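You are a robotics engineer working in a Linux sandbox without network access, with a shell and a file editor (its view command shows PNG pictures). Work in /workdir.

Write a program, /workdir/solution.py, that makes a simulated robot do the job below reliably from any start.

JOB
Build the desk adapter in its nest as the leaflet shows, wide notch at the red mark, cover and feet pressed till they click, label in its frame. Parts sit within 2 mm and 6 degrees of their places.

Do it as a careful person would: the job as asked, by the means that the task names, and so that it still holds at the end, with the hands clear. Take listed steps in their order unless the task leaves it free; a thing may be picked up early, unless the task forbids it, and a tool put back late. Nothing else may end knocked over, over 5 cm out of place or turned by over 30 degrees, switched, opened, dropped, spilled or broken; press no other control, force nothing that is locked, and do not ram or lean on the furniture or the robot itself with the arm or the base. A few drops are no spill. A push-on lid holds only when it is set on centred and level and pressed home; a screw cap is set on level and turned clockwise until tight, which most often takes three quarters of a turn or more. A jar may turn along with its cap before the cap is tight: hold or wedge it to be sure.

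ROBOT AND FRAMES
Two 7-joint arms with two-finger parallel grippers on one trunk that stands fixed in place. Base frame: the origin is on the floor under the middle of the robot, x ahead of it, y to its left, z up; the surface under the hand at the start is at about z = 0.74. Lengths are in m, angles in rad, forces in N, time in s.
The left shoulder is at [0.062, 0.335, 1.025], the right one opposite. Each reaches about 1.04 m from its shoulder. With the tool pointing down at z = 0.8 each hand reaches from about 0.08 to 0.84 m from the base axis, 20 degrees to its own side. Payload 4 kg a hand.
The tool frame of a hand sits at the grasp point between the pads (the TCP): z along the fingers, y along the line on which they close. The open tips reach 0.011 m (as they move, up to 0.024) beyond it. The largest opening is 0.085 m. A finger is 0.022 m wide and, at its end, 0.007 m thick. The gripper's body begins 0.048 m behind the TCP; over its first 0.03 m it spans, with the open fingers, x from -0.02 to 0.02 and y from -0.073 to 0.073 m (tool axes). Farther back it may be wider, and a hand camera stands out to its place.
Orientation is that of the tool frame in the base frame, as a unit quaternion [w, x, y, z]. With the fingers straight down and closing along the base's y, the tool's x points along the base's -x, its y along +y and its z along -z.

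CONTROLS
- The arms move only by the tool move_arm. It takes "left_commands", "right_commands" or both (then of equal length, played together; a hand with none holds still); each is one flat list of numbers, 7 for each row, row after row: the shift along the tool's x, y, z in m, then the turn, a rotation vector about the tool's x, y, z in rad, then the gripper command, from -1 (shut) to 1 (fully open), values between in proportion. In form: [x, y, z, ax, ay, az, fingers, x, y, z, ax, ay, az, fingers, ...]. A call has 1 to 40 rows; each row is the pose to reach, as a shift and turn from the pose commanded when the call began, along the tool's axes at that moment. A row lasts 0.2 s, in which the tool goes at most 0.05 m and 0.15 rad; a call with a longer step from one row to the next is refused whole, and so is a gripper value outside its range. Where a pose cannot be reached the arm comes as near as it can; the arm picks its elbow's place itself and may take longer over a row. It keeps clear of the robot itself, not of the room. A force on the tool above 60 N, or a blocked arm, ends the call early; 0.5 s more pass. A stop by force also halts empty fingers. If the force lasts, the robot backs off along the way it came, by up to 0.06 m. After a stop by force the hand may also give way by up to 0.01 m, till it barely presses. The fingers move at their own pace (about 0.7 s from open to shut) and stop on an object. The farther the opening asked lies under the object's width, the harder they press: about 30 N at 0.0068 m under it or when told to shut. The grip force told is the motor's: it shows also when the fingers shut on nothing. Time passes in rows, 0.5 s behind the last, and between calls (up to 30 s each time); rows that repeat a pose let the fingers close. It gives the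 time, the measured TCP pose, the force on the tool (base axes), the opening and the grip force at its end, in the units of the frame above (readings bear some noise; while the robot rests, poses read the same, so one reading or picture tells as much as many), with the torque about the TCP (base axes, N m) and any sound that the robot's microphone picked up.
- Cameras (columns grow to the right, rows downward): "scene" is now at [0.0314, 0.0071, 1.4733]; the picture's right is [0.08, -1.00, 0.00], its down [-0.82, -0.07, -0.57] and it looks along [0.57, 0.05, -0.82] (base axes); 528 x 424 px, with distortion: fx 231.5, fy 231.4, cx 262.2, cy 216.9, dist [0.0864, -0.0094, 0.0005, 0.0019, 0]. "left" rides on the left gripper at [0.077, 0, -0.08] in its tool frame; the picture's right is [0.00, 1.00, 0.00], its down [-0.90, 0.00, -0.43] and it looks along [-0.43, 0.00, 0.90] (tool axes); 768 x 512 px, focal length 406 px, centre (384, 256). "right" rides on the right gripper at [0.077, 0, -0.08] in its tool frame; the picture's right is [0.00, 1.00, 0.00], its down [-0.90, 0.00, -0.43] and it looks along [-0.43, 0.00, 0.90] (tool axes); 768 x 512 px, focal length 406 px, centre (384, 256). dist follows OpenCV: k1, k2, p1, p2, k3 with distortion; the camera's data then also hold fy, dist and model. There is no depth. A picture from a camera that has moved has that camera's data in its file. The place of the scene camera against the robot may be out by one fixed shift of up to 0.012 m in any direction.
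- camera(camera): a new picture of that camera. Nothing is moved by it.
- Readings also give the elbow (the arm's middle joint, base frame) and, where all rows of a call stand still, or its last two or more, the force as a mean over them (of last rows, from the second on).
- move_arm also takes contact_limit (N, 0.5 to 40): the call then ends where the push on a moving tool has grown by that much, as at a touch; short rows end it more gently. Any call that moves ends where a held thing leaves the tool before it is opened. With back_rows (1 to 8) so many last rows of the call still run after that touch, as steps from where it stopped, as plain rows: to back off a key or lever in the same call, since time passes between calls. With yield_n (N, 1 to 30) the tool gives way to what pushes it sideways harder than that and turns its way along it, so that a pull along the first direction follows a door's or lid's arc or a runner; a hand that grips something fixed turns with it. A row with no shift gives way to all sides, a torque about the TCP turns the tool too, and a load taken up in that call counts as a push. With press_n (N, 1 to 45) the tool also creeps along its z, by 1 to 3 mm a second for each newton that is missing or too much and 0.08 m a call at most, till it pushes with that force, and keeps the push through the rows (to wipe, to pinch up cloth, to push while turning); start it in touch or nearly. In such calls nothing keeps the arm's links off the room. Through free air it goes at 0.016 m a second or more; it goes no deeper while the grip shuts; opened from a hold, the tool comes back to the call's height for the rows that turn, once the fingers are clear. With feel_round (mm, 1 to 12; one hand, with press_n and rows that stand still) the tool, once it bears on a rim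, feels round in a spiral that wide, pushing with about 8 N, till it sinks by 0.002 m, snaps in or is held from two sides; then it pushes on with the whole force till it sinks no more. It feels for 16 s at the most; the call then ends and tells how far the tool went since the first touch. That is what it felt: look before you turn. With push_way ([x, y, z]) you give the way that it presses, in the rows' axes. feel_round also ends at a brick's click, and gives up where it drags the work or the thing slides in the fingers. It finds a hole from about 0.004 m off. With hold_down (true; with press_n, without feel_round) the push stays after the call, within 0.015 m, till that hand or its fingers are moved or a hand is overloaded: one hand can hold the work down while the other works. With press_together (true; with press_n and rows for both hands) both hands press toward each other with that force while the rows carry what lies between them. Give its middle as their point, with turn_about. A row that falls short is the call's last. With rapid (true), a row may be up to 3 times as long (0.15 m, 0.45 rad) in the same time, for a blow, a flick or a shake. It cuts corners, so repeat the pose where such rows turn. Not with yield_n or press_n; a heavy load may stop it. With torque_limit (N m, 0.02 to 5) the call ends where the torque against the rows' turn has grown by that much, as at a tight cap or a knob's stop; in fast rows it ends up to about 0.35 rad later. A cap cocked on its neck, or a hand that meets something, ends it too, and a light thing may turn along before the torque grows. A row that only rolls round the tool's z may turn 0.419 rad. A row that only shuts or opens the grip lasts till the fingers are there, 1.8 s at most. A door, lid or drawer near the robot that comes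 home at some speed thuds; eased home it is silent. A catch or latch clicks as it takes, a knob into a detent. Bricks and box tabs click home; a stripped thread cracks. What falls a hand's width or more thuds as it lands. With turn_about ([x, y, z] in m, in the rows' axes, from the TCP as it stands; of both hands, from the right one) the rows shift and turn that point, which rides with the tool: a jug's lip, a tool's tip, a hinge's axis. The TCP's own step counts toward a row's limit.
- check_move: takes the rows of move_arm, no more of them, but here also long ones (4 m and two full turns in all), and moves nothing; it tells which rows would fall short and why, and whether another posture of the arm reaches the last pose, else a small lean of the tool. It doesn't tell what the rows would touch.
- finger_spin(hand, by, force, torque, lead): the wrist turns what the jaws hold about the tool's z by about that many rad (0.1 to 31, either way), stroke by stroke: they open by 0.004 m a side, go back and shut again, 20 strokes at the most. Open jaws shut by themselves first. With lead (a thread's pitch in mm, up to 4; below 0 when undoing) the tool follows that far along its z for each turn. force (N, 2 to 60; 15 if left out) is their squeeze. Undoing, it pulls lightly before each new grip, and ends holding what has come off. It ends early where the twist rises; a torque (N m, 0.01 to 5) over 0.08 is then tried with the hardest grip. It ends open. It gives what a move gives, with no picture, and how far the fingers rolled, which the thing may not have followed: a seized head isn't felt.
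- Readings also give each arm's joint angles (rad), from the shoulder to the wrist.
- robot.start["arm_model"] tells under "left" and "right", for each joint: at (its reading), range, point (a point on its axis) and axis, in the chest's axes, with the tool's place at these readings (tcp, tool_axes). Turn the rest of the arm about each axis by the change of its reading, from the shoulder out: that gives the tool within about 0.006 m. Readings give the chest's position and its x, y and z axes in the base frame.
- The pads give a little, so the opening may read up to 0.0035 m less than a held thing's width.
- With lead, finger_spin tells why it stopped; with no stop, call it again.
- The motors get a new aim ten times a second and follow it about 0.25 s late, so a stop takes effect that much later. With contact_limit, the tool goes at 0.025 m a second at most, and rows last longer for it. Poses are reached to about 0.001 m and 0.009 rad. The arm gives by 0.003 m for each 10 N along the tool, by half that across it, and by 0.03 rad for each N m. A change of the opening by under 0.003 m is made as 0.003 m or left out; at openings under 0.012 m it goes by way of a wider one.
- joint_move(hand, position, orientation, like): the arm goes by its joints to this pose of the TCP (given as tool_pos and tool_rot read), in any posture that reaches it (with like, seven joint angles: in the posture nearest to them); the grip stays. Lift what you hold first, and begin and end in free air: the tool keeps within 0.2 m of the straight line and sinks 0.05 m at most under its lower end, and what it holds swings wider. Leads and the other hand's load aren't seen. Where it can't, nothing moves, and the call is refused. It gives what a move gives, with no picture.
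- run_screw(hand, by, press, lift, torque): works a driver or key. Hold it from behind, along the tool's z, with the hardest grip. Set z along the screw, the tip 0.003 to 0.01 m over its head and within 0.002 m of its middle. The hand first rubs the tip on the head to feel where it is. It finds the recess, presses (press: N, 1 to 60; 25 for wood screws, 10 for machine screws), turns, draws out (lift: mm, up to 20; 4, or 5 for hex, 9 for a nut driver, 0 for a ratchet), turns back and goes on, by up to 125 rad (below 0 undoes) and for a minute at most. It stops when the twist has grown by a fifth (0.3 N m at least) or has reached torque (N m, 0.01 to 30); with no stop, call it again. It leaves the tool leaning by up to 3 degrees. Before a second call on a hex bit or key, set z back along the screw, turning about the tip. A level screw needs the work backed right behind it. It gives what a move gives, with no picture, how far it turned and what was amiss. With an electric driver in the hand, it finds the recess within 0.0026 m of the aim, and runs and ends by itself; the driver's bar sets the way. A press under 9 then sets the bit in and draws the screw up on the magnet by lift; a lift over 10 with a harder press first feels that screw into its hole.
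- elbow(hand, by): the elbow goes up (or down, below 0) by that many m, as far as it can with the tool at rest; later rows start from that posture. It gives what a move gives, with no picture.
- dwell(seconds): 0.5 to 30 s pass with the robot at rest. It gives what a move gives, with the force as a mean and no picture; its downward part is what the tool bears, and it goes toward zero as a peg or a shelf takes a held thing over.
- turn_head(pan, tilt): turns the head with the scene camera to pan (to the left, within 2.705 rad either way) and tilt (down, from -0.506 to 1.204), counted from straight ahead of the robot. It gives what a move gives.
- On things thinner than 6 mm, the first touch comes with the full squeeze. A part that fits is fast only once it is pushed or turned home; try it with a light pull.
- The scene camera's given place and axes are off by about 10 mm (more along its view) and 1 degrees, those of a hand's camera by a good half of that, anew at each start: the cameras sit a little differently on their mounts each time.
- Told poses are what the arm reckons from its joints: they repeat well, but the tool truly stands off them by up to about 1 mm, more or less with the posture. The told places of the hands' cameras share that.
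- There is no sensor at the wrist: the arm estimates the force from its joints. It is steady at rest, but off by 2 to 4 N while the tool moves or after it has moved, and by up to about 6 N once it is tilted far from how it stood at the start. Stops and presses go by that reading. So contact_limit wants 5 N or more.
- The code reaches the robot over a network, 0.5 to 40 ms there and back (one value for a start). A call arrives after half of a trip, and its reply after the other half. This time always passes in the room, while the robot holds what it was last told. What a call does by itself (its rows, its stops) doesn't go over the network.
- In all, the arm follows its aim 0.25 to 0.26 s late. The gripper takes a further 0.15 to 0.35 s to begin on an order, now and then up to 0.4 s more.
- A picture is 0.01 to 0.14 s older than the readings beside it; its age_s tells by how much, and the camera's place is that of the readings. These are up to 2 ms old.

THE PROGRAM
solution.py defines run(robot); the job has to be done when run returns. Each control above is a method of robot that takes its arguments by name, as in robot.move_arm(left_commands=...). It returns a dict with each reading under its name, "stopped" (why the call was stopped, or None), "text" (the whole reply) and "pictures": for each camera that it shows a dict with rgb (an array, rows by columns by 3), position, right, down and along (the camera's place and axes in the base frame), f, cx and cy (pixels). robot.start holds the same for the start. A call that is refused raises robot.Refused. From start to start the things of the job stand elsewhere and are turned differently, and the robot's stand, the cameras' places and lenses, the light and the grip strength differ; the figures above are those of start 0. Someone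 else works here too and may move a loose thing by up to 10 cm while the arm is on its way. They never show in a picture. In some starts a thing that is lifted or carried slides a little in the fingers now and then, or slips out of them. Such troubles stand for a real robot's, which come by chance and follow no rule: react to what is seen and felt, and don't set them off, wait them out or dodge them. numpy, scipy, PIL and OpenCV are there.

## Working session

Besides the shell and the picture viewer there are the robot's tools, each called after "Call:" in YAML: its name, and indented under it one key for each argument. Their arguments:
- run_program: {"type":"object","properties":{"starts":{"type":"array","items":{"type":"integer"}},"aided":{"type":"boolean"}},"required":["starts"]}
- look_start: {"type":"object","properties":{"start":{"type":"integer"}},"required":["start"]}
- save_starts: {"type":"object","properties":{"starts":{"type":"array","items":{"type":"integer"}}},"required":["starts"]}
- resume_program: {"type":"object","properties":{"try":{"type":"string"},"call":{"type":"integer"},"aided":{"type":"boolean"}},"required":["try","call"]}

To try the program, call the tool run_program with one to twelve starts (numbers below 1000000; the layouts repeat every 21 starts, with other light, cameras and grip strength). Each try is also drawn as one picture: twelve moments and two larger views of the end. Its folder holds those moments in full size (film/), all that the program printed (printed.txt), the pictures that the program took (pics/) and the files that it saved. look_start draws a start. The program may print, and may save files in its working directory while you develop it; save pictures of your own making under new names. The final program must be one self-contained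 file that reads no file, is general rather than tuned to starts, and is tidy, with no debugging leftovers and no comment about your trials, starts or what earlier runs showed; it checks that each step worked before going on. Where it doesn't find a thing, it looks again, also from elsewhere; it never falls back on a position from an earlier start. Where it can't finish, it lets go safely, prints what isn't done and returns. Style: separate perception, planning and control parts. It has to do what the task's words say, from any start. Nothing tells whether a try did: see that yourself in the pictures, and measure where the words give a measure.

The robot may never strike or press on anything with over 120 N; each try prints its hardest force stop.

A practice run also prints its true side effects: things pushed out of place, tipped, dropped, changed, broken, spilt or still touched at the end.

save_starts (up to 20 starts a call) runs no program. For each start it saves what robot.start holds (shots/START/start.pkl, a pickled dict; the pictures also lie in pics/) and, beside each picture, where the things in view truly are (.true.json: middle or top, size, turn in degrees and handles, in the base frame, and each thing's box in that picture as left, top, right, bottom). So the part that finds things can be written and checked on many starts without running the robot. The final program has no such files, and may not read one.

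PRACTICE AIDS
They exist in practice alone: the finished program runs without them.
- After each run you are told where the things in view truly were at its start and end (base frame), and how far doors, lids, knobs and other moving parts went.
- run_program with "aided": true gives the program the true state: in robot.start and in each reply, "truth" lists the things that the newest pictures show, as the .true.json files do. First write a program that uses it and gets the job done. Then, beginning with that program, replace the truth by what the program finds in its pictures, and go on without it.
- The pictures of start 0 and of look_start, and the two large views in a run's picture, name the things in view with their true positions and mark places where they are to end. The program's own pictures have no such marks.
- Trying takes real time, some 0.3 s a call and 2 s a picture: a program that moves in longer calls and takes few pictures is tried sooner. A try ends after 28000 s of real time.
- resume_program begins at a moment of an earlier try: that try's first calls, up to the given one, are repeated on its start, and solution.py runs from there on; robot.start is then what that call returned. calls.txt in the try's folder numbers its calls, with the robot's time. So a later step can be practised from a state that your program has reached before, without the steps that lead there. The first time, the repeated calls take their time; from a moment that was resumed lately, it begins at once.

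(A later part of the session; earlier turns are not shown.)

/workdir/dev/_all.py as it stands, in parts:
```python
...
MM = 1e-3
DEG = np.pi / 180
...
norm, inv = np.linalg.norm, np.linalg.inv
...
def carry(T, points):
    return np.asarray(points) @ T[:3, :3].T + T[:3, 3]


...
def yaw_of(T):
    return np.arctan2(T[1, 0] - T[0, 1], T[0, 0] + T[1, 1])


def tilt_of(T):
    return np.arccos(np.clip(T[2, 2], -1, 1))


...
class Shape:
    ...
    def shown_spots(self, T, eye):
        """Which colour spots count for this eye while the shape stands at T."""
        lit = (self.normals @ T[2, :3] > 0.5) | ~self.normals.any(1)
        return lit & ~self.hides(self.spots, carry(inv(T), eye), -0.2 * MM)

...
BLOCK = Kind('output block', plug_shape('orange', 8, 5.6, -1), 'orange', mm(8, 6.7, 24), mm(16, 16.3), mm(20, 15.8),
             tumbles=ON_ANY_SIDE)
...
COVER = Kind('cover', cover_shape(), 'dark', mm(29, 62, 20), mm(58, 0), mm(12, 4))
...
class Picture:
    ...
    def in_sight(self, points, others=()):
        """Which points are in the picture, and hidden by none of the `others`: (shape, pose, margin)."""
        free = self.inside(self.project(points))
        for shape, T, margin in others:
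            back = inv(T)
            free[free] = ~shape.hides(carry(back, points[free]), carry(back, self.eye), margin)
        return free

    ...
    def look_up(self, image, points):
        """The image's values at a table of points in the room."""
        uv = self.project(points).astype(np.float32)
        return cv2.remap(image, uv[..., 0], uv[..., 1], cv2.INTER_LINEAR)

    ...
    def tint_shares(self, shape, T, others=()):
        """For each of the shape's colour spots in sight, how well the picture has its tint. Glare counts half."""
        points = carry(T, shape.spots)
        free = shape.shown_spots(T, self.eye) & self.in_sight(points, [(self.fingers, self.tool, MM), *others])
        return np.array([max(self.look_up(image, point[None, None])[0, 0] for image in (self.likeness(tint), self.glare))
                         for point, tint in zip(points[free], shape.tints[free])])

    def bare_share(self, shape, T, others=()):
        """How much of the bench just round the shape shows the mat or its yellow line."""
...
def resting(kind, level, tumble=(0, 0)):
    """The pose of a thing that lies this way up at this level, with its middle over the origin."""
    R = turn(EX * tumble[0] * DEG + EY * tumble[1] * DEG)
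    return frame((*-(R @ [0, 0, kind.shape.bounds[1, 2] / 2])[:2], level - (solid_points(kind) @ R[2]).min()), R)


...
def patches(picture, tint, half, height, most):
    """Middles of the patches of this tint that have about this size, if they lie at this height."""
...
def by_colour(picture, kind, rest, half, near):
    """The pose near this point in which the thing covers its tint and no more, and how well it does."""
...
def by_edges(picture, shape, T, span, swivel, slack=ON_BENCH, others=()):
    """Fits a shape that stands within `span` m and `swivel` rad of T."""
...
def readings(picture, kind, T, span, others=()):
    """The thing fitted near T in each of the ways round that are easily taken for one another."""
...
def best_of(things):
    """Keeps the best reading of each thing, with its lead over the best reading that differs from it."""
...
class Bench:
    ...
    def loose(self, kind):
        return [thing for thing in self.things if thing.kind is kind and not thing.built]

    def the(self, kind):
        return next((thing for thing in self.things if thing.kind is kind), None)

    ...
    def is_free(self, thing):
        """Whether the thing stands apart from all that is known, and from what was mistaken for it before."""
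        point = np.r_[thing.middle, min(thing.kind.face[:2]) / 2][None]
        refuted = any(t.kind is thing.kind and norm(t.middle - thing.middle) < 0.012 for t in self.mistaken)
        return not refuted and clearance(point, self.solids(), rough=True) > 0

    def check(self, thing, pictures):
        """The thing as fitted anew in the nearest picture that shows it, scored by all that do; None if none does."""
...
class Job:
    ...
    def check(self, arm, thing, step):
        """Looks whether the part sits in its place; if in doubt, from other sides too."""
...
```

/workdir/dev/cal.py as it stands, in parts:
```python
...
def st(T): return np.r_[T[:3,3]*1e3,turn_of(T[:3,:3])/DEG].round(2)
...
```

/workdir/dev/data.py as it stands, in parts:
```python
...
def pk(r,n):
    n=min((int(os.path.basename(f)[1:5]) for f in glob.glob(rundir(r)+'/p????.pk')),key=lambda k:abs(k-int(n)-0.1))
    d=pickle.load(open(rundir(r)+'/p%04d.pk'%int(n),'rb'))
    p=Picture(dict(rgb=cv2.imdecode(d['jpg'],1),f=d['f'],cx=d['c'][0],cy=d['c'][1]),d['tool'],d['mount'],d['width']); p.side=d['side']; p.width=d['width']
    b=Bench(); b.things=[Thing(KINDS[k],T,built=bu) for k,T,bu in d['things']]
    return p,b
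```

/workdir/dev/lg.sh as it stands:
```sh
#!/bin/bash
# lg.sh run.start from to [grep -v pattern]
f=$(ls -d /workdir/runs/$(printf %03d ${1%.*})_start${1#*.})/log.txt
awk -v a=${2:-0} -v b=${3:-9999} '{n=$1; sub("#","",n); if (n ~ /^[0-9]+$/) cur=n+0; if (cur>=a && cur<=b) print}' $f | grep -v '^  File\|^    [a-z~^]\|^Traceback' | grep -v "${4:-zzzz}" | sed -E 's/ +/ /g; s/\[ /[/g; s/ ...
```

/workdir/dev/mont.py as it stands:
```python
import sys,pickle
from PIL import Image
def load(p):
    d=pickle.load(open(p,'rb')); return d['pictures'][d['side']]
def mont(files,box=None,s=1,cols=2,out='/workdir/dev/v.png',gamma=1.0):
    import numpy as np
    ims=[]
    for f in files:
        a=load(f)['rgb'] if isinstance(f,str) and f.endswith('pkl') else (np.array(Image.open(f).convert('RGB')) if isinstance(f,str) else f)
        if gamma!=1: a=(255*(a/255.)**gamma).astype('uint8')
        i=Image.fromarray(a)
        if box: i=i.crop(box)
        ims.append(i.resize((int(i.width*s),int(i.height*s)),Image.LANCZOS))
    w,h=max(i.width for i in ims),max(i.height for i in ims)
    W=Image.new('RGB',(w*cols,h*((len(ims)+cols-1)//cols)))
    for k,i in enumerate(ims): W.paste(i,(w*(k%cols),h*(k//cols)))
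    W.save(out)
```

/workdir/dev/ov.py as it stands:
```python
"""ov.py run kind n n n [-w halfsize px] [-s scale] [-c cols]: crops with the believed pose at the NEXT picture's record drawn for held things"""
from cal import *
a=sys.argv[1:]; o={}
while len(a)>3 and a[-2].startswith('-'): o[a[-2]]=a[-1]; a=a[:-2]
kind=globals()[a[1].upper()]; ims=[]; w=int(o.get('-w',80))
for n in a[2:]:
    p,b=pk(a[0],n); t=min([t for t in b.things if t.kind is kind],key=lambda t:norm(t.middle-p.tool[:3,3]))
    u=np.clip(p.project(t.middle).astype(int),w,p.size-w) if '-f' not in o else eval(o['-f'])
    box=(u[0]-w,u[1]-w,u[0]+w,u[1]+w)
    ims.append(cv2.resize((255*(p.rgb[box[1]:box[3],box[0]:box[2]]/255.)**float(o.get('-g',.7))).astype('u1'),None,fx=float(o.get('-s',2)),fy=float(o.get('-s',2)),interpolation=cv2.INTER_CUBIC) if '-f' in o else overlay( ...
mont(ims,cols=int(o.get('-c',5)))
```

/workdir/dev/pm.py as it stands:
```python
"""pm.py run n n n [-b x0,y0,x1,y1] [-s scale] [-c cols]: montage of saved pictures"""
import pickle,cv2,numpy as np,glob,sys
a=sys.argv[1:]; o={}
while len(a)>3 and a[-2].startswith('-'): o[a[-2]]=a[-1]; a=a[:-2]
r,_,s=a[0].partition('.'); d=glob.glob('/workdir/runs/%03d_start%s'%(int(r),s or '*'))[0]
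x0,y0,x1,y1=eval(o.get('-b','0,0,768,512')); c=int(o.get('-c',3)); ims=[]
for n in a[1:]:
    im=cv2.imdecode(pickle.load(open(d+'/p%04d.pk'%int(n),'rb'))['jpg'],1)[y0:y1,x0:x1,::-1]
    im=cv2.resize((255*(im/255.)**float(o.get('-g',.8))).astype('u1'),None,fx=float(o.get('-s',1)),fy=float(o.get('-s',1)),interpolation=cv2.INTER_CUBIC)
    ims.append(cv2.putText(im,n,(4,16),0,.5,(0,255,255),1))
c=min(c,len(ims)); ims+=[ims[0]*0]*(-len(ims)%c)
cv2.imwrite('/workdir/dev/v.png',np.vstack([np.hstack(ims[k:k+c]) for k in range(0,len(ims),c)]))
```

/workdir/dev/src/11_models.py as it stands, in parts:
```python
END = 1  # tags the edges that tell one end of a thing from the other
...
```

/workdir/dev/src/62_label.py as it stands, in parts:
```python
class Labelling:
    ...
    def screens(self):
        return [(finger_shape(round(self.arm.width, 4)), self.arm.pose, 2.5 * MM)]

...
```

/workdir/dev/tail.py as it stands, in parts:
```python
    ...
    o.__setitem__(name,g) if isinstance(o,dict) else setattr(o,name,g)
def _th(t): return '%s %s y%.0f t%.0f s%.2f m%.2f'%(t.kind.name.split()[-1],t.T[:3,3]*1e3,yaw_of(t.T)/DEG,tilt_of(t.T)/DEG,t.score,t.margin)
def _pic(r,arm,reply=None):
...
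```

View /workdir/dev/v.png

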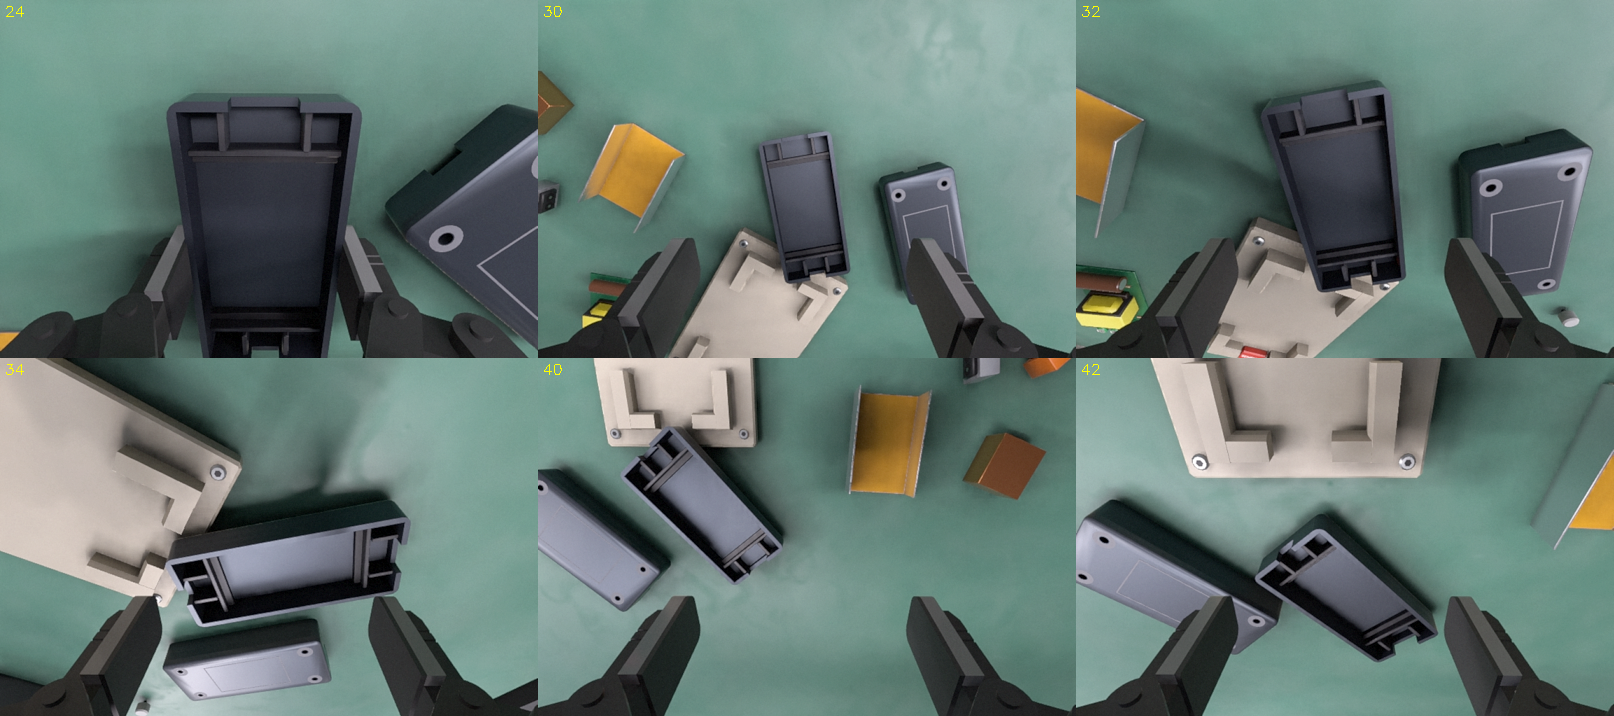

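```bash
cd /workdir/dev; cat cal.py | head -40; cat lib.py; cat > t15.py <<'E'
from cal import *
def th(t): return '%s %s y%.0f t%.0f s%.2f m%.2f'%(t.kind.name.split()[-1],(t.T[:3,3]*1e3).round(1),yaw_of(t.T)/DEG,tilt_of(t.T)/DEG,t.score,t.margin)
r=sys.argv[1]; kind=globals()[sys.argv[2].upper()]
P=[pk(r,n) for n in sys.argv[3:]]; b=P[-1][1]; P=[p for p,_ in P]
print([th(t) for t in b.things])
b.things=[t for t in b.things if t.kind is not kind or t.built]
for p in P:
    for tumble in ((0,0),*kind.tumbles):
        rest=resting(kind,b.level,tumble); corners=carry(rest,kind.shape.corners)
        *half,height=kind.face if tumble==(0,0) else (*corners.max(0)[:2],corners[:,2].max()-b.level)
        for near in patches(p,kind.tint,half,b.level+height,9):
            cover,T=by_colour(p,kind,rest,half,near)
            if cover>0.1:
                t=best_of(readings(p,kind,T,min(half)/3+2*MM,b.screens()))[0]
                c=b.check(t,P)
                print(tumble,(near*1e3).round(),'cover %.2f bare %.2f'%(cover,p.bare_share(kind.shape,T,b.screens())),th(t),b.is_free(t),c and round(c.score,2))
    print()
E
python t15.py 27.2 shell 44 46; python pm.py 27.2 44 46 -s 0.7
```

```text
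from data import *
def ortho(T):
    u,_,vt=np.linalg.svd(T[:3,:3]); return frame(T[:3,3],u@vt)
def nestpics(run,ns):
    """pictures moved into the nest's frame, with screens in that frame"""
    out=[]
    for n in ns:
        p,b=pk(run,n); N=b.the(NEST)
        for t in b.things: t.T=ortho(t.T)
        for _ in range(2): sight_nest(b,p)
        X=inv(N.T); p.pose=X@p.pose; p.tool=X@p.tool
        for t in b.things: t.T=X@t.T
        p.b=b; p.n=n; out.append(p)
    return out
def scr(p,kind): return [(t.kind.shape,t.T,0.0007) for t in p.b.things if not(t.kind is kind) and t.kind is not NEST and norm(t.T[:2,3])<0.1]+[(NEST.shape,np.eye(4),0.0005)]
def pfit(make,par,free,views,iters=(4,3,2,2),slack=(2e-3,2e-3,2e-3,.02,.02,.03),psig=1.0,verbose=True):
    """views: list of groups [T,[(picture,others)],slack]; shared params"""
    par=dict(par); p0=dict(par); G=len(views); K=len(free); T0=[v[0].copy() for v in views]
    for reach in iters:
        sh=make(**par); shs=[make(**{**par,k:par[k]+1e-3}) for k in free]; rows=[]; owner=[]
        for g,v in enumerate(views):
            T=v[0]; f=Fit.__new__(Fit); f.T=T
            for p,o in v[1]:
                A,off,st,idx=f.measure(sh,p,reach,o,frame(T[:3,3]))
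                _,pts,uv,nm=p.edges(sh,T,o); eye=carry(inv(T),p.eye)
                B=np.zeros((len(A),6*G+K)); B[:,6*g:6*g+6]=A
                for j,s2 in enumerate(shs):
                    B[:,6*G+j]=((p.project(carry(T,s2.seen_from(eye)[0][idx]))-uv)*nm).sum(1)/1e-3
                rows.append((B,off,st)); owner+=[g]*len(A)
        A,off,st=(np.concatenate(x) for x in zip(*rows))
        sig=np.r_[np.concatenate([v[2] if len(v)>2 else slack for v in views]),[psig]*K]; S=np.diag(1/sig**2)
        cur=np.r_[np.concatenate([step_between(frame(v[0][:3,3]),v[0]@inv(t0)@frame(v[0][:3,3])) for v,t0 in zip(views,T0)]),[par[k]-p0[k] for k in free]]
        step,H,sh_=settle(A,off,st,reach,S,-S@cur)
        for g,v in enumerate(views):
            pv=frame(v[0][:3,3]); s=step[6*g:6*g+6]; v[0]=pv@frame(s[:3],turn(s[3:]))@inv(pv)@v[0]
        for j,k in enumerate(free): par[k]+=step[6*G+j]
    sd=np.sqrt(np.diag(np.linalg.inv(H)))[6*G:]; owner=np.array(owner)
    if verbose: print({k:(round(float(par[k]),2),round(float(s),2)) for k,s in zip(free,sd)},'match',np.array([sh_[owner==g].mean() for g in range(G)]).round(2))
    return par
def st(T): return np.r_[T[:3,3]*1e3,turn_of(T[:3,:3])/DEG].round(2)
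"""dev: all of src in this namespace"""
import sys,pickle,glob,json,os,time
sys.path.insert(0,'/workdir/dev')
import build as _b
exec(compile(_b.source(),'/workdir/dev/_all.py','exec')); open('/workdir/dev/_all.py','w').write(_b.source())
from mont import mont
np.set_printoptions(precision=3,suppress=True,linewidth=170)
def toolpose(c):
    u,_,vt=np.linalg.svd(np.stack([c['right'],c['down'],c['along']],1)); return frame(c['position'],u@vt)@inv(MOUNT)
def overlay(p,items,s=3,gamma=0.7,pad=15,others=(),box=None):
    E=[p.edges(sh,T,others) for sh,T in items]; U=np.concatenate([e[2] for e in E])
    if box: lo,hi=np.array(box[:2]),np.array(box[2:])
    else: lo=np.maximum(U.min(0)-pad,0).astype(int); hi=np.minimum(U.max(0)+pad,p.size).astype(int)
    im=cv2.resize((255*(p.rgb[lo[1]:hi[1],lo[0]:hi[0]]/255.)**gamma).astype('u1'),None,fx=s,fy=s,interpolation=cv2.INTER_CUBIC)
    for e,col in zip(E,itertools.cycle([(255,0,0),(0,255,255),(255,0,255),(255,255,0)])):
        for u in e[2]: cv2.circle(im,tuple((((u-lo+0.5)*s-0.5)*16).astype(int).tolist()),12,col,-1,cv2.LINE_AA,4)
    return im
['nest [610.   85.5 739.4] y-90 t0 s1.00 m1.00', 'feeder [595.4 378.9 738.8] y-95 t0 s1.00 m1.00', 'board [676.2 -42.3 740.2] y109 t0 s1.00 m1.00', 'channel [524.7 -72.8 739.3] y87 t0 s1.00 m1.00', 'pad [712.9 241.4 758. ] y2 t0 s1.00 m1.00', 'can [ 508.3 -166.3  739.6] y159 t0 s1.00 m1.00', 'inlet [ 581.9 -137.3  740. ] y10 t0 s1.00 m1.00', 'foot [745.3 115.6 740. ] y0 t0 s1.00 m1.00', 'foot [495.8 303.4 739.9] y0 t0 s1.00 m1.00', 'foot [534.7 282.5 740. ] y1 t0 s1.00 m1.00', 'foot [750.  397.9 740. ] y-0 t0 s1.00 m1.00', 'block [ 583.5 -185.8  739.9] y133 t0 s1.00 m1.00', 'cover [422.9  54.5 740.2] y-48 t0 s1.00 m1.00']
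(0, 0) [406.  43. 752.] cover 0.76 bare 0.50 shell [420.8  55.4 740. ] y130 t0 s0.00 m0.00 False None

(0, 0) [440.  78. 752.] cover 0.77 bare 0.50 shell [419.5  56.8 740. ] y132 t0 s0.00 m0.00 False None
(0, 0) [464. 194. 752.] cover 0.84 bare 0.75 shell [466.2 198.6 739.6] y135 t0 s0.44 m0.03 True 0.13
```

View /workdir/dev/v.png

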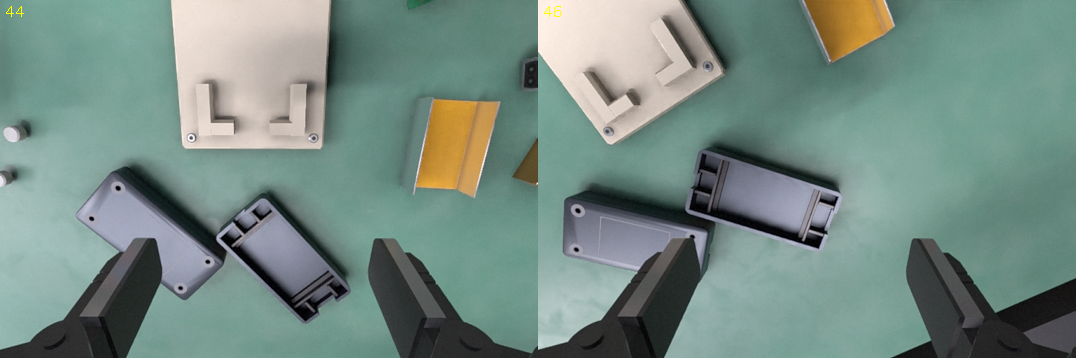

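```bash
cd /workdir/dev; W=220 ./lg.sh 27.9 103 140 | head -20; W=220 ./lg.sh 27.15 82 120 | head -20; ls ../runs/027_start9/p01[0-2]* ../runs/027_start15/p00[89]* | xargs -n1 basename | tr '\n' ' '; python - <<'E'
from cal import *
def th(t): return '%s %s y%.0f t%.0f'%(t.kind.name.split()[-1],(t.T[:3,3]*1e3).round(1),yaw_of(t.T)/DEG,tilt_of(t.T)/DEG)
for n in (24,30,32,38,40,42,44,46):
    p,b=pk('27.2',n); c=b.the(COVER); s=c and b.check(c,[p]); print(n,c and th(c),s and s.score)
E
```

```text
 103 196 INJECT f=0.5 in nest [81. -40. 61.]
 104 197 SLIP block [570.0 5.0 800.5] y-40 t0 s0.7 m0.14
 107 201 ABOUT True block [570.2 5.5 764.0] y-142 t180 s0.8 m0.15
 114 224 close True block [568.9 2.6 763.8] y-97 t180 s0.7 m0.18
 114 224 plan ('left', 'relay', 'lean -30/60 roll 0 head 45 open 16')
 118 241 probe True F [0.3 -1.1 0.2] end [-0.9 -1.6 0.7]
 121 243 held m0.2 [-0.8 0.2 0.0 0.0 0.1 -0.0] marks 33
 122 245 pick True w 16.0 block [569.2 4.2 779.1] y-174 t180 s0.7 m0.18
 127 254 probe False F [2.8 -2. 4.7] end [-1.3 -2.8 2.5]
 136 275 TANGLED left [0.4 0.2 1.2] [0.209, 1.056, -1.203, 1.257, 0.791, 1.377, 1.319]
 138 284 TANGLED left [0.3 0.2 1.2] [0.234, 0.963, -1.257, 1.103, 0.726, 1.566, 1.361]
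 139 288 UNFOLD True left [-0.379, 0.141, -0.017, 1.88, 0.002, 1.122, 0.356]
 82 168 INJECT f=0.3 in nest [168. -9. 46.]
 83 170 SLIP channel [601.5 -82.4 784.7] y-99 t0 s0.7 m1.00
 86 173 ABOUT True channel [599.5 -43.7 738.9] y50 t0 s0.5 m1.00
 94 183 ABOUT True 
 94 183 close False channel [601.2 -50.4 740.8] y47 t0 s0.3 m1.00
 108 206 survey nest [610.5 85.4 739.3] y-90 t0 s0.9 m0.19; cover [520.1 217.6 739.2] y-111 t0 s0.9 m0.00; board [702.7 -29.3 740.4] y-29 t0 s0.8 m0.26; pad [725.7 184.7 757.8] y2 t0 s0.9 m1.00; can [553.0 -69.0 740.0] y
 112 214 ABOUT True 
p0080.pk p0086.pk p0088.pk p0090.pk p0092.pk p0094.pk p0097.pk p0099.pk p0101.pk p0107.pk p0109.pk p0111.pk p0114.pk p0116.pk p0121.pk p0125.pk 24 cover [444.2 174.3 738.7] y-44 t0 None
30 cover [444.2 174.3 738.7] y-44 t0 0.8157844108481421
32 cover [444.2 174.3 738.7] y-44 t0 0.7693721394675074
38 cover [444.2 174.3 738.7] y-44 t0 0.383182667357334
40 cover [473.1  66.8 740.3] y129 t0 0.4317705080933219
42 cover [477.1  65.5 740. ] y129 t0 0.4121683052205173
44 cover [477.1  65.5 740. ] y129 t0 0.15207079683712876
46 cover [422.9  54.5 740.2] y-48 t0 0.5365396771625554
```

```bash
cd /workdir/dev; W=200 ./lg.sh 27.9 139 260 | grep -v TANGLED | head -20; ls ../runs/027_start9/p01[2-7]* | xargs -n1 basename | tr '\n' ' '; python pm.py 27.2 36 38 -s 0.55; cp v.png v1.png;  python pm.py 27.15 86 88 90 92 -s 0.55 -c 4; cp v.png v2.png; python -c "
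import cv2,numpy as np
a,b=cv2.imread('v1.png'),cv2.imread('v2.png'); a=np.hstack([a,np.zeros((a.shape[0],b.shape[1]-a.shape[1],3),'u1')]); cv2.imwrite('v.png',np.vstack([a,b]))"
```

```text
 139 288 UNFOLD True left [-0.379, 0.141, -0.017, 1.88, 0.002, 1.122, 0.356]
 142 294 ABOUT True 
 142 294 close False block [473.6 -46.8 745.6] y135 t90 s0.5 m0.13
 158 341 survey nest [609.8 86.2 739.7] y-90 t0 s0.8 m0.19; feeder [550.7 338.5 739.8] y-86 t0 s0.5 m0.08; cover [595.6 198.2 738.4] y116 t0 s0.7 m0.00; pad [721.6 179.5 757.9] y-6 t0 s0.9 m1.00; can 
 161 356 ABOUT True block [473.8 -47.6 746.5] y133 t90 s0.5 m0.06
 173 385 ABOUT True 
 173 385 close False block [474.2 -44.7 745.6] y135 t90 s0.6 m0.31
 185 413 survey nest [609.8 86.2 739.7] y-90 t0 s0.8 m0.19; feeder [550.7 338.5 739.8] y-86 t0 s0.5 m0.08; cover [595.6 198.2 738.4] y116 t0 s0.7 m0.00; pad [721.6 179.5 757.9] y-6 t0 s0.9 m1.00; can 
 188 426 ABOUT True block [473.8 -47.4 746.3] y133 t90 s0.5 m0.10
 200 455 ABOUT True 
 200 455 close False block [474.4 -44.9 745.5] y135 t90 s0.6 m0.31
 214 485 survey nest [609.8 86.2 739.7] y-90 t0 s0.8 m0.19; feeder [550.7 338.5 739.8] y-86 t0 s0.5 m0.08; cover [595.6 198.2 738.4] y116 t0 s0.7 m0.00; pad [721.6 179.5 757.9] y-6 t0 s0.9 m1.00; can 
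 217 499 ABOUT True block [474.2 -46.9 746.2] y133 t90 s0.5 m0.15
 223 517 UNFOLD True left [-0.38, 0.14, -0.021, 1.883, 0.003, 1.117, 0.354]
 230 528 ABOUT True 
 230 528 close False block [474.7 -44.4 745.8] y136 t90 s0.5 m0.25
 242 555 survey nest [609.8 86.2 739.7] y-90 t0 s0.8 m0.19; feeder [550.7 338.5 739.8] y-86 t0 s0.5 m0.08; cover [595.6 198.2 738.4] y116 t0 s0.7 m0.00; pad [721.6 179.5 757.9] y-6 t0 s0.9 m1.00; can 
 247 572 ABOUT True 
 260 598 survey nest [609.8 86.2 739.7] y-90 t0 s0.8 m0.19; feeder [550.7 338.5 739.8] y-86 t0 s0.5 m0.08; cover [595.6 198.2 738.4] y116 t0 s0.7 m0.00; pad [721.6 179.5 757.9] y-6 t0 s0.9 m1.00; can 
p0121.pk p0125.pk p0131.pk p0133.pk p0135.pk p0137.pk p0142.pk p0145.pk p0147.pk p0149.pk p0153.pk p0156.pk p0158.pk p0161.pk p0163.pk p0165.pk p0169.pk p0171.pk p0173.pk p0176.pk p0178.pk 
```

View /workdir/dev/v.png

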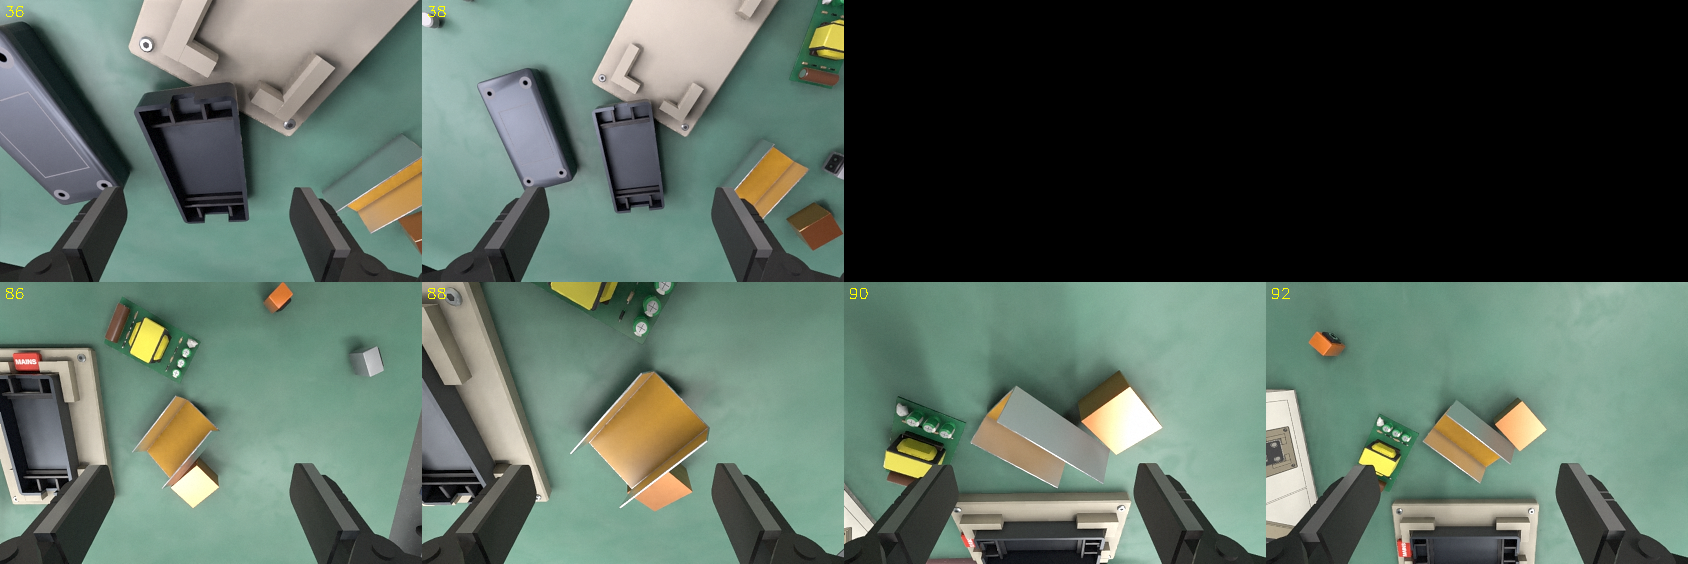

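```bash
cd /workdir/dev; python ov.py 27.9 block 131 133 135 163 165 169 -w 70 -s 2.5 -c 6; cat src/10_shape.py; grep -n "def plug_shape" -A22 src/11_models.py
```

```text
# ========================================================================================== Models


class Shape:
    """Sampled edges of a thing, boxes that fill it and spots of its colours. Built in mm, kept in m."""

    def __init__(self, spacing=1.5):
        self.spacing = spacing
        self.rows, self.blocks, self.dabs = [], [], []

    def count(self, length):
        return max(1, int(round(length / self.spacing)))

    def line(self, a, b, radius=0.0, out=EZ, span=0.0, tag=0):
        """An edge; with a radius, the outline of a round bar, seen within `span` degrees of `out`."""
        a, b = np.array(a, float), np.array(b, float)
        n = self.count(norm(b - a))
        limit = np.cos(np.radians(span)) if radius else -2.0
        for s in (np.arange(n) + 0.5) / n:
            self.rows.append([*(a + s * (b - a)), *unit(b - a), radius, *unit(np.array(out, float)), limit, tag])

    def path(self, points, closed=False, **kw):
        points = list(points)
        for a, b in zip(points, points[1:] + points[:closed]):
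            self.line(a, b, **kw)

    def outline(self, hx, hy, z, cut=0.0, y=0.0, **kw):
        """A level rectangle without its corners."""
        for s in (-1, 1):
            self.line((s * hx, y - hy + cut, z), (s * hx, y + hy - cut, z), **kw)
            self.line((cut - hx, y + s * hy, z), (hx - cut, y + s * hy, z), **kw)

    def ring(self, centre, radius, axis=2, tag=0):
        u, v = np.eye(3)[(axis + 1) % 3], np.eye(3)[(axis + 2) % 3]
        n = max(12, self.count(2 * np.pi * radius))
        for a in np.arange(n) * 2 * np.pi / n:
            point = np.array(centre) + radius * (u * np.cos(a) + v * np.sin(a))
            self.rows.append([*point, *(v * np.cos(a) - u * np.sin(a)), 0, *EZ, -2, tag])

    def rod(self, a, b, radius, **kw):
        """The two outlines of a cylinder, and its filling."""
        a, b = np.array(a, float), np.array(b, float)
        for sign in (1, -1):
            self.line(a, b, radius=sign * radius, span=180, **kw)
        axis = int(np.argmax(abs(b - a)))
        for wide in (0.38, 0.7, 0.92):
            half = np.roll([0, wide, np.sqrt(1 - wide ** 2)], axis) * radius
            self.block(a - half, b + half)

    def block(self, a, b):
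        self.blocks.append([np.minimum(a, b), np.maximum(a, b)])

    def box(self, hx, hy, z0, z1, y=0.0, cut=0.5):
        self.block((-hx, y - hy, z0), (hx, y + hy, z1))
        self.outline(hx, hy, z1, cut, y)
        self.outline(hx, hy, z0, cut, y)
        for sx, sy in QUADRANTS:
            self.line((sx * hx, y + sy * hy, z0 + cut), (sx * hx, y + sy * hy, z1 - cut))

    def slab(self, hx, hy, z0, z1, fillet):
        """A box with rounded upper edges."""
        self.block((-hx, -hy, z0), (hx, hy, z1 - fillet))
        self.block((fillet - hx, fillet - hy, z0), (hx - fillet, hy - fillet, z1))
        self.outline(hx, hy, z0 + 0.3, 4)
        for k in (-1, 1):
            x, y, z = k * (hx - fillet), k * (hy - fillet), z1 - fillet
            self.line((x, 4 - hy, z), (x, hy - 4, z), fillet, (k, 0, 1), 45)
            self.line((4 - hx, y, z), (hx - 4, y, z), fillet, (0, k, 1), 45)

    def paint(self, tint, a, b, count=3, normal=(0, 0, 0)):
        """Spots of this tint on the face from corner a to b; with a normal, they count only while it points up."""
        shares = (np.arange(count) + 0.5) / count
        for point in itertools.product(*([p] if p == q else p + (q - p) * shares for p, q in zip(a, b))):
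            self.dabs.append((point, normal, tint))

    def paint_box(self, tint, hx, hy, height):
        for k, z in ((-1, 0), (1, height)):
            self.paint(tint, (k * hx, -hy, 0), (k * hx, hy, height), 4, k * EX)
            self.paint(tint, (-hx, k * hy, 0), (hx, k * hy, height), 4, k * EY)
            self.paint(tint, (-hx, -hy, z), (hx, hy, z), 4, k * EZ)

    def done(self):
        spots, self.normals, self.tints = (np.array([dab[k] for dab in self.dabs]) for k in range(3))
        self.spots = spots * MM
        rows = np.array(self.rows)
        self.point, self.tangent, self.radius = rows[:, :3] * MM, rows[:, 3:6], rows[:, 6] * MM
        self.out, self.limit, self.tag = rows[:, 7:10], rows[:, 10], rows[:, 11].astype(int)
        self.boxes = np.array(self.blocks, float).reshape(-1, 2, 3) * MM
        self.bounds = np.array([self.boxes[:, 0].min(0), self.boxes[:, 1].max(0)])
        self.corners = np.array(list(itertools.product(*self.bounds.T)))
        return self

    def hides(self, points, eye, grow=-0.12 * MM):
        """Which points are hidden from the eye, both in the shape's own frame."""
        near, far = 0.0, 1.0
        for k in range(3):
            way = eye[k] - points[:, k, None]
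            way = 1.0 / np.where(abs(way) < 1e-9, 1e-9, way)
            a, b = ((self.boxes[:, end, k] + margin - points[:, k, None]) * way for end, margin in enumerate((-grow, grow)))
            near, far = np.maximum(near, np.minimum(a, b)), np.minimum(far, np.maximum(a, b))
        return (far > near).any(1)

    def shown_spots(self, T, eye):
        """Which colour spots count for this eye while the shape stands at T."""
        lit = (self.normals @ T[2, :3] > 0.5) | ~self.normals.any(1)
        return lit & ~self.hides(self.spots, carry(inv(T), eye), -0.2 * MM)

    def seen_from(self, eye):
        """The edge points for this eye, and which of them the shape itself leaves in sight."""
        side = unit(np.cross(self.tangent, eye - self.point))
        facing = (side * self.out).sum(1)
        side *= np.where(self.limit > -1, np.sign(facing), 1.0)[:, None]
        points = self.point + side * self.radius[:, None]
        return points, (abs(facing) >= self.limit) & ~self.hides(points, eye)
125:def plug_shape(tint, half, nose, facing, pins=()):
126-    s = Shape(0.8)
127-    s.box(half, 6.66, 0.4, 23.2, cut=1.0)
128-    s.block((1.5 - half, -5.1, 0), (half - 1.5, 5.1, 24))
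129-    s.paint_box(tint, half, 6.7, 24)
130-    back, front = facing * 6.66, facing * 9.55
131-    s.paint('black', (-nose, front, 7), (nose, front, 20), 2)
132-    s.paint('black', (-nose, facing * 8.3, 20.2), (nose, facing * 8.3, 20.2), 6)
133-    s.block((-nose, 0, 7), (nose, front, 20.2))
134-    s.path([(-nose, front, 7), (-nose, front, 20.2), (nose, front, 20.2), (nose, front, 7)], True, tag=END)
135-    s.line((-nose, back, 20.2), (nose, back, 20.2), tag=END)
136-    for x in (-nose, nose):
137-        s.path([(x, back, 7), (x, back, 20.2), (x, front, 20.2)], tag=END)
138-    for x in pins:
139-        s.ring((x, front, 12.5), 1.24, axis=1, tag=END)
140-    return s.done()
141-
142-
143-def box_shape(tint, hx, hy, height):
144-    s = Shape(1.0)
145-    s.box(hx, hy, 0, height)
146-    s.paint_box(tint, hx, hy, height)
147-    return s.done()
```

View /workdir/dev/v.png

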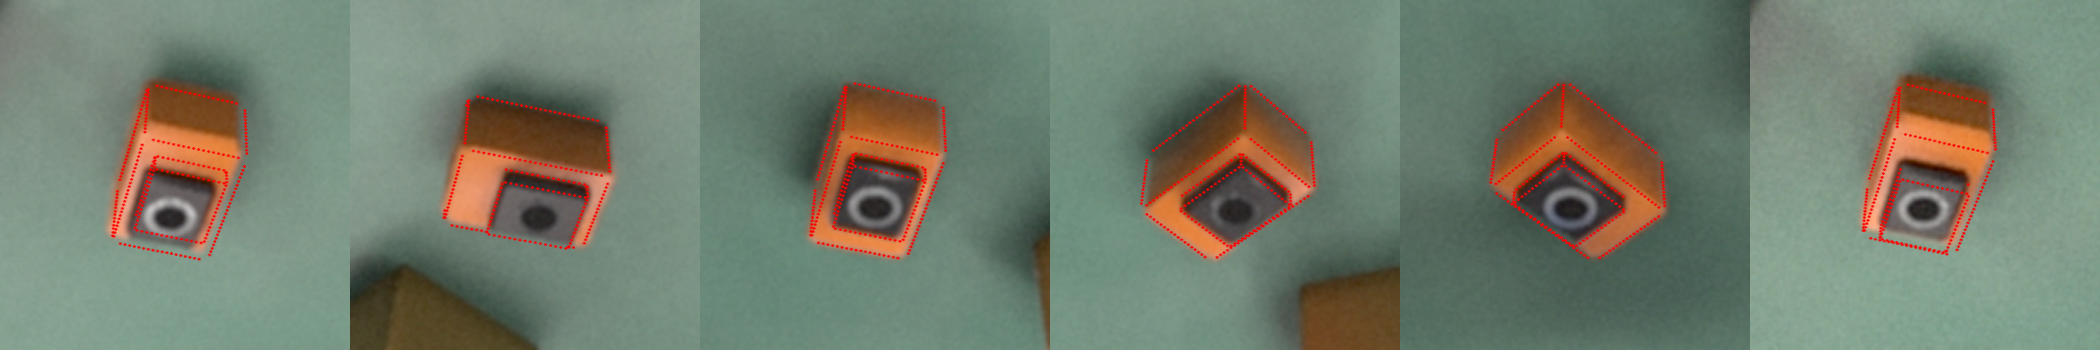

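```bash
cd /workdir/dev; cat > t16.py <<'E'
from cal import *
def info(r,n,kind):
    p,b=pk(r,n); t=min(b.loose(kind),key=lambda t:norm(t.middle-p.tool[:3,3])); o=b.screens(t)
    fit=by_edges(p,kind.shape,t.T,4*MM,0,others=o); sh=p.tint_shares(kind.shape,fit.T,o)
    pts=carry(fit.T,kind.shape.spots); free=kind.shape.shown_spots(fit.T,p.eye)&p.in_sight(pts,[(p.fingers,p.tool,MM),*o])
    print(r,n,'match %.2f ends %.2f tint %.2f'%(fit.match,fit.shares[fit.tags==END].mean() if (fit.tags==END).any() else -1,sh.mean()),'shift',st(inv(t.T)@fit.T))
    for tint in set(kind.shape.tints[free]):
        k=kind.shape.tints[free]==tint; c=np.array([p.look_up(x,pts[free][k][None])[0] for x in p.colours])
        print('   ',tint,k.sum(),'%.2f'%sh[k].mean(),np.percentile(c,[10,50,90],axis=1).T.round(2).tolist())
for n in (133,135,163,165,169): info('27.9',n,BLOCK)
for n in (30,32,36,38): info('27.2',n,COVER)
E
python t16.py; grep -n "def cover_shape" -A30 src/11_models.py; grep -n "def channel_shape" -A20 src/11_models.py
```

```text
27.9 133 match 0.52 ends 0.58 tint 0.48 shift [-0.14  0.36  0.56 -0.01  0.64 -0.02]
    black 4 0.73 [[-0.6, -0.54, -0.51], [-0.08, -0.08, -0.07], [-0.01, 0.0, 0.02]]
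    orange 10 0.39 [[-0.47, -0.24, 0.0], [0.35, 0.43, 0.49], [-0.51, -0.32, -0.25]]
27.9 135 match 0.73 ends 0.70 tint 0.64 shift [-0.42  0.1  -0.07 -0.01 -0.17 -0.01]
    black 10 0.36 [[-1.42, -1.22, -0.47], [-0.05, 0.28, 0.47], [-0.34, -0.15, 0.04]]
    orange 10 0.91 [[-0.56, -0.3, -0.09], [0.57, 0.64, 0.67], [-0.8, -0.74, -0.41]]
27.9 163 match 0.59 ends 0.59 tint 0.66 shift [ 0.77  0.4  -0.14 -0.03 -2.12 -0.  ]
    black 10 0.42 [[-1.35, -1.08, -0.85], [-0.04, 0.39, 0.51], [-0.35, -0.24, 0.03]]
    orange 10 0.90 [[-0.67, -0.24, -0.07], [0.54, 0.63, 0.66], [-0.89, -0.72, -0.41]]
27.9 165 match 0.55 ends 0.58 tint 0.69 shift [ 0.19  0.24  0.04 -0.04  0.36  0.03]
    black 10 0.37 [[-1.38, -1.17, -0.73], [-0.05, 0.45, 0.55], [-0.4, -0.27, 0.1]]
    orange 10 1.00 [[-0.48, -0.37, -0.24], [0.63, 0.66, 0.68], [-0.86, -0.72, -0.59]]
27.9 169 match 0.69 ends 0.71 tint 0.46 shift [ 0.83  0.2  -2.18 -0.02 -0.77  0.03]
    black 4 0.29 [[-0.52, -0.32, -0.1], [-0.07, -0.05, -0.03], [-0.0, 0.01, 0.01]]
    orange 8 0.55 [[-0.49, -0.16, -0.06], [0.39, 0.56, 0.64], [-0.84, -0.47, -0.25]]
27.2 30 match 0.74 ends -1.00 tint 0.89 shift [-0.38  0.77 -0.38 -0.05 -0.07 -0.1 ]
    dark 20 0.89 [[-0.73, -0.5, -0.07], [-0.08, -0.06, -0.03], [0.06, 0.1, 0.11]]
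27.2 32 match 0.74 ends -1.00 tint 0.80 shift [-0.74  1.62 -0.2  -0.1  -0.08 -0.08]
    dark 30 0.80 [[-0.68, -0.46, 0.08], [-0.07, -0.05, -0.01], [0.05, 0.09, 0.11]]
27.2 36 match 0.77 ends -1.00 tint 0.74 shift [-1.55  0.24  0.13  0.01 -0.06 -0.01]
    dark 25 0.74 [[-0.53, -0.23, 0.07], [-0.07, -0.06, -0.03], [0.06, 0.09, 0.1]]
27.2 38 match 0.48 ends -1.00 tint 0.28 shift [-0.86  0.39  0.04  0.03  0.   -0.1 ]
    dark 36 0.28 [[-0.2, 0.09, 0.17], [-0.09, -0.08, -0.04], [0.05, 0.08, 0.1]]
198:def cover_shape():
199-    s = Shape()
200-    s.block((-27, -60, 4.5), (27, 60, 20))
201-    s.block((-29, -58, 0), (29, 58, 18))
202-    s.block((-25, -62, 4.5), (25, 62, 18))
203-    for k, notch in zip((1, -1), NOTCHES):
204-        s.line((k * 27, -58, 18), (k * 27, 58, 18), 2, (k, 0, 1), 45)
205-        s.line((-25, k * 60, 18), (25, k * 60, 18), 2, (0, k, 1), 45)
206-        s.line((k * 29, -58, 0.1), (k * 29, 58, 0.1))
207-        s.line((-notch, k * 62, 4.3), (notch, k * 62, 4.3))
208-        for j in (1, -1):
209-            m = np.array([j, k, 1])
210-            s.block(m * (notch, 59, 0), m * (27.8, 62, 5.5))
211-            s.line(m * (notch, 62, 0.1), m * (25, 62, 0.1))
212-            s.line(m * (25, 58, 1), m * (25, 58, 18), 4, (j, k, 0), 45)
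213-            s.ring(m * (19.14, 49.33, 20), 5.9)
214-            s.ring(m * (19.14, 49.33, 20), 2.4)
215-    s.paint('dark', (-29, -62, 20), (29, 62, 20), 6)
216-    s.outline(18, 29.3, 20, 0.5)
217-    s.outline(19, 30.3, 20, 0.5)
218-    return s.done()
85:def channel_shape():
86-    s = Shape()
87-    s.block((-25.5, -38, 0), (25.5, 38, 1))
88-    s.paint('amber', (-24.5, -38, 1), (24.5, 38, 1), 5)
89-    for k in (1, -1):
90-        s.block((k * 24.5, -38, 0), (k * 25.5, 38, 24))
91-        s.paint('amber', (k * 24.5, -38, 1), (k * 24.5, 38, 24))
92-        for x, z in ((25.5, 24), (24.5, 24), (25.5, 0), (24.5, 1)):
93-            s.line((k * x, -38, z), (k * x, 38, z))
94-        s.line((-25.5, k * 38, 1), (25.5, k * 38, 1))
95-        for x in (-25.5, -24.5, 24.5, 25.5):
96-            s.line((x, k * 38, 1), (x, k * 38, 24))
97-    return s.done()
98-
99-
100-def board_shape():
101-    s = Shape(1.2)
102-    s.block((-23.5, -42, 0), (23.5, 42, 1.6))
103-    s.outline(23.5, 42, 1.6, 0.5)
104-    s.block((-16.7, -10.9, 1.6), (16.7, 11.2, 20.5))
105-    s.block((-9, -15.2, 4.6), (9, 15.6, 17.4))
```

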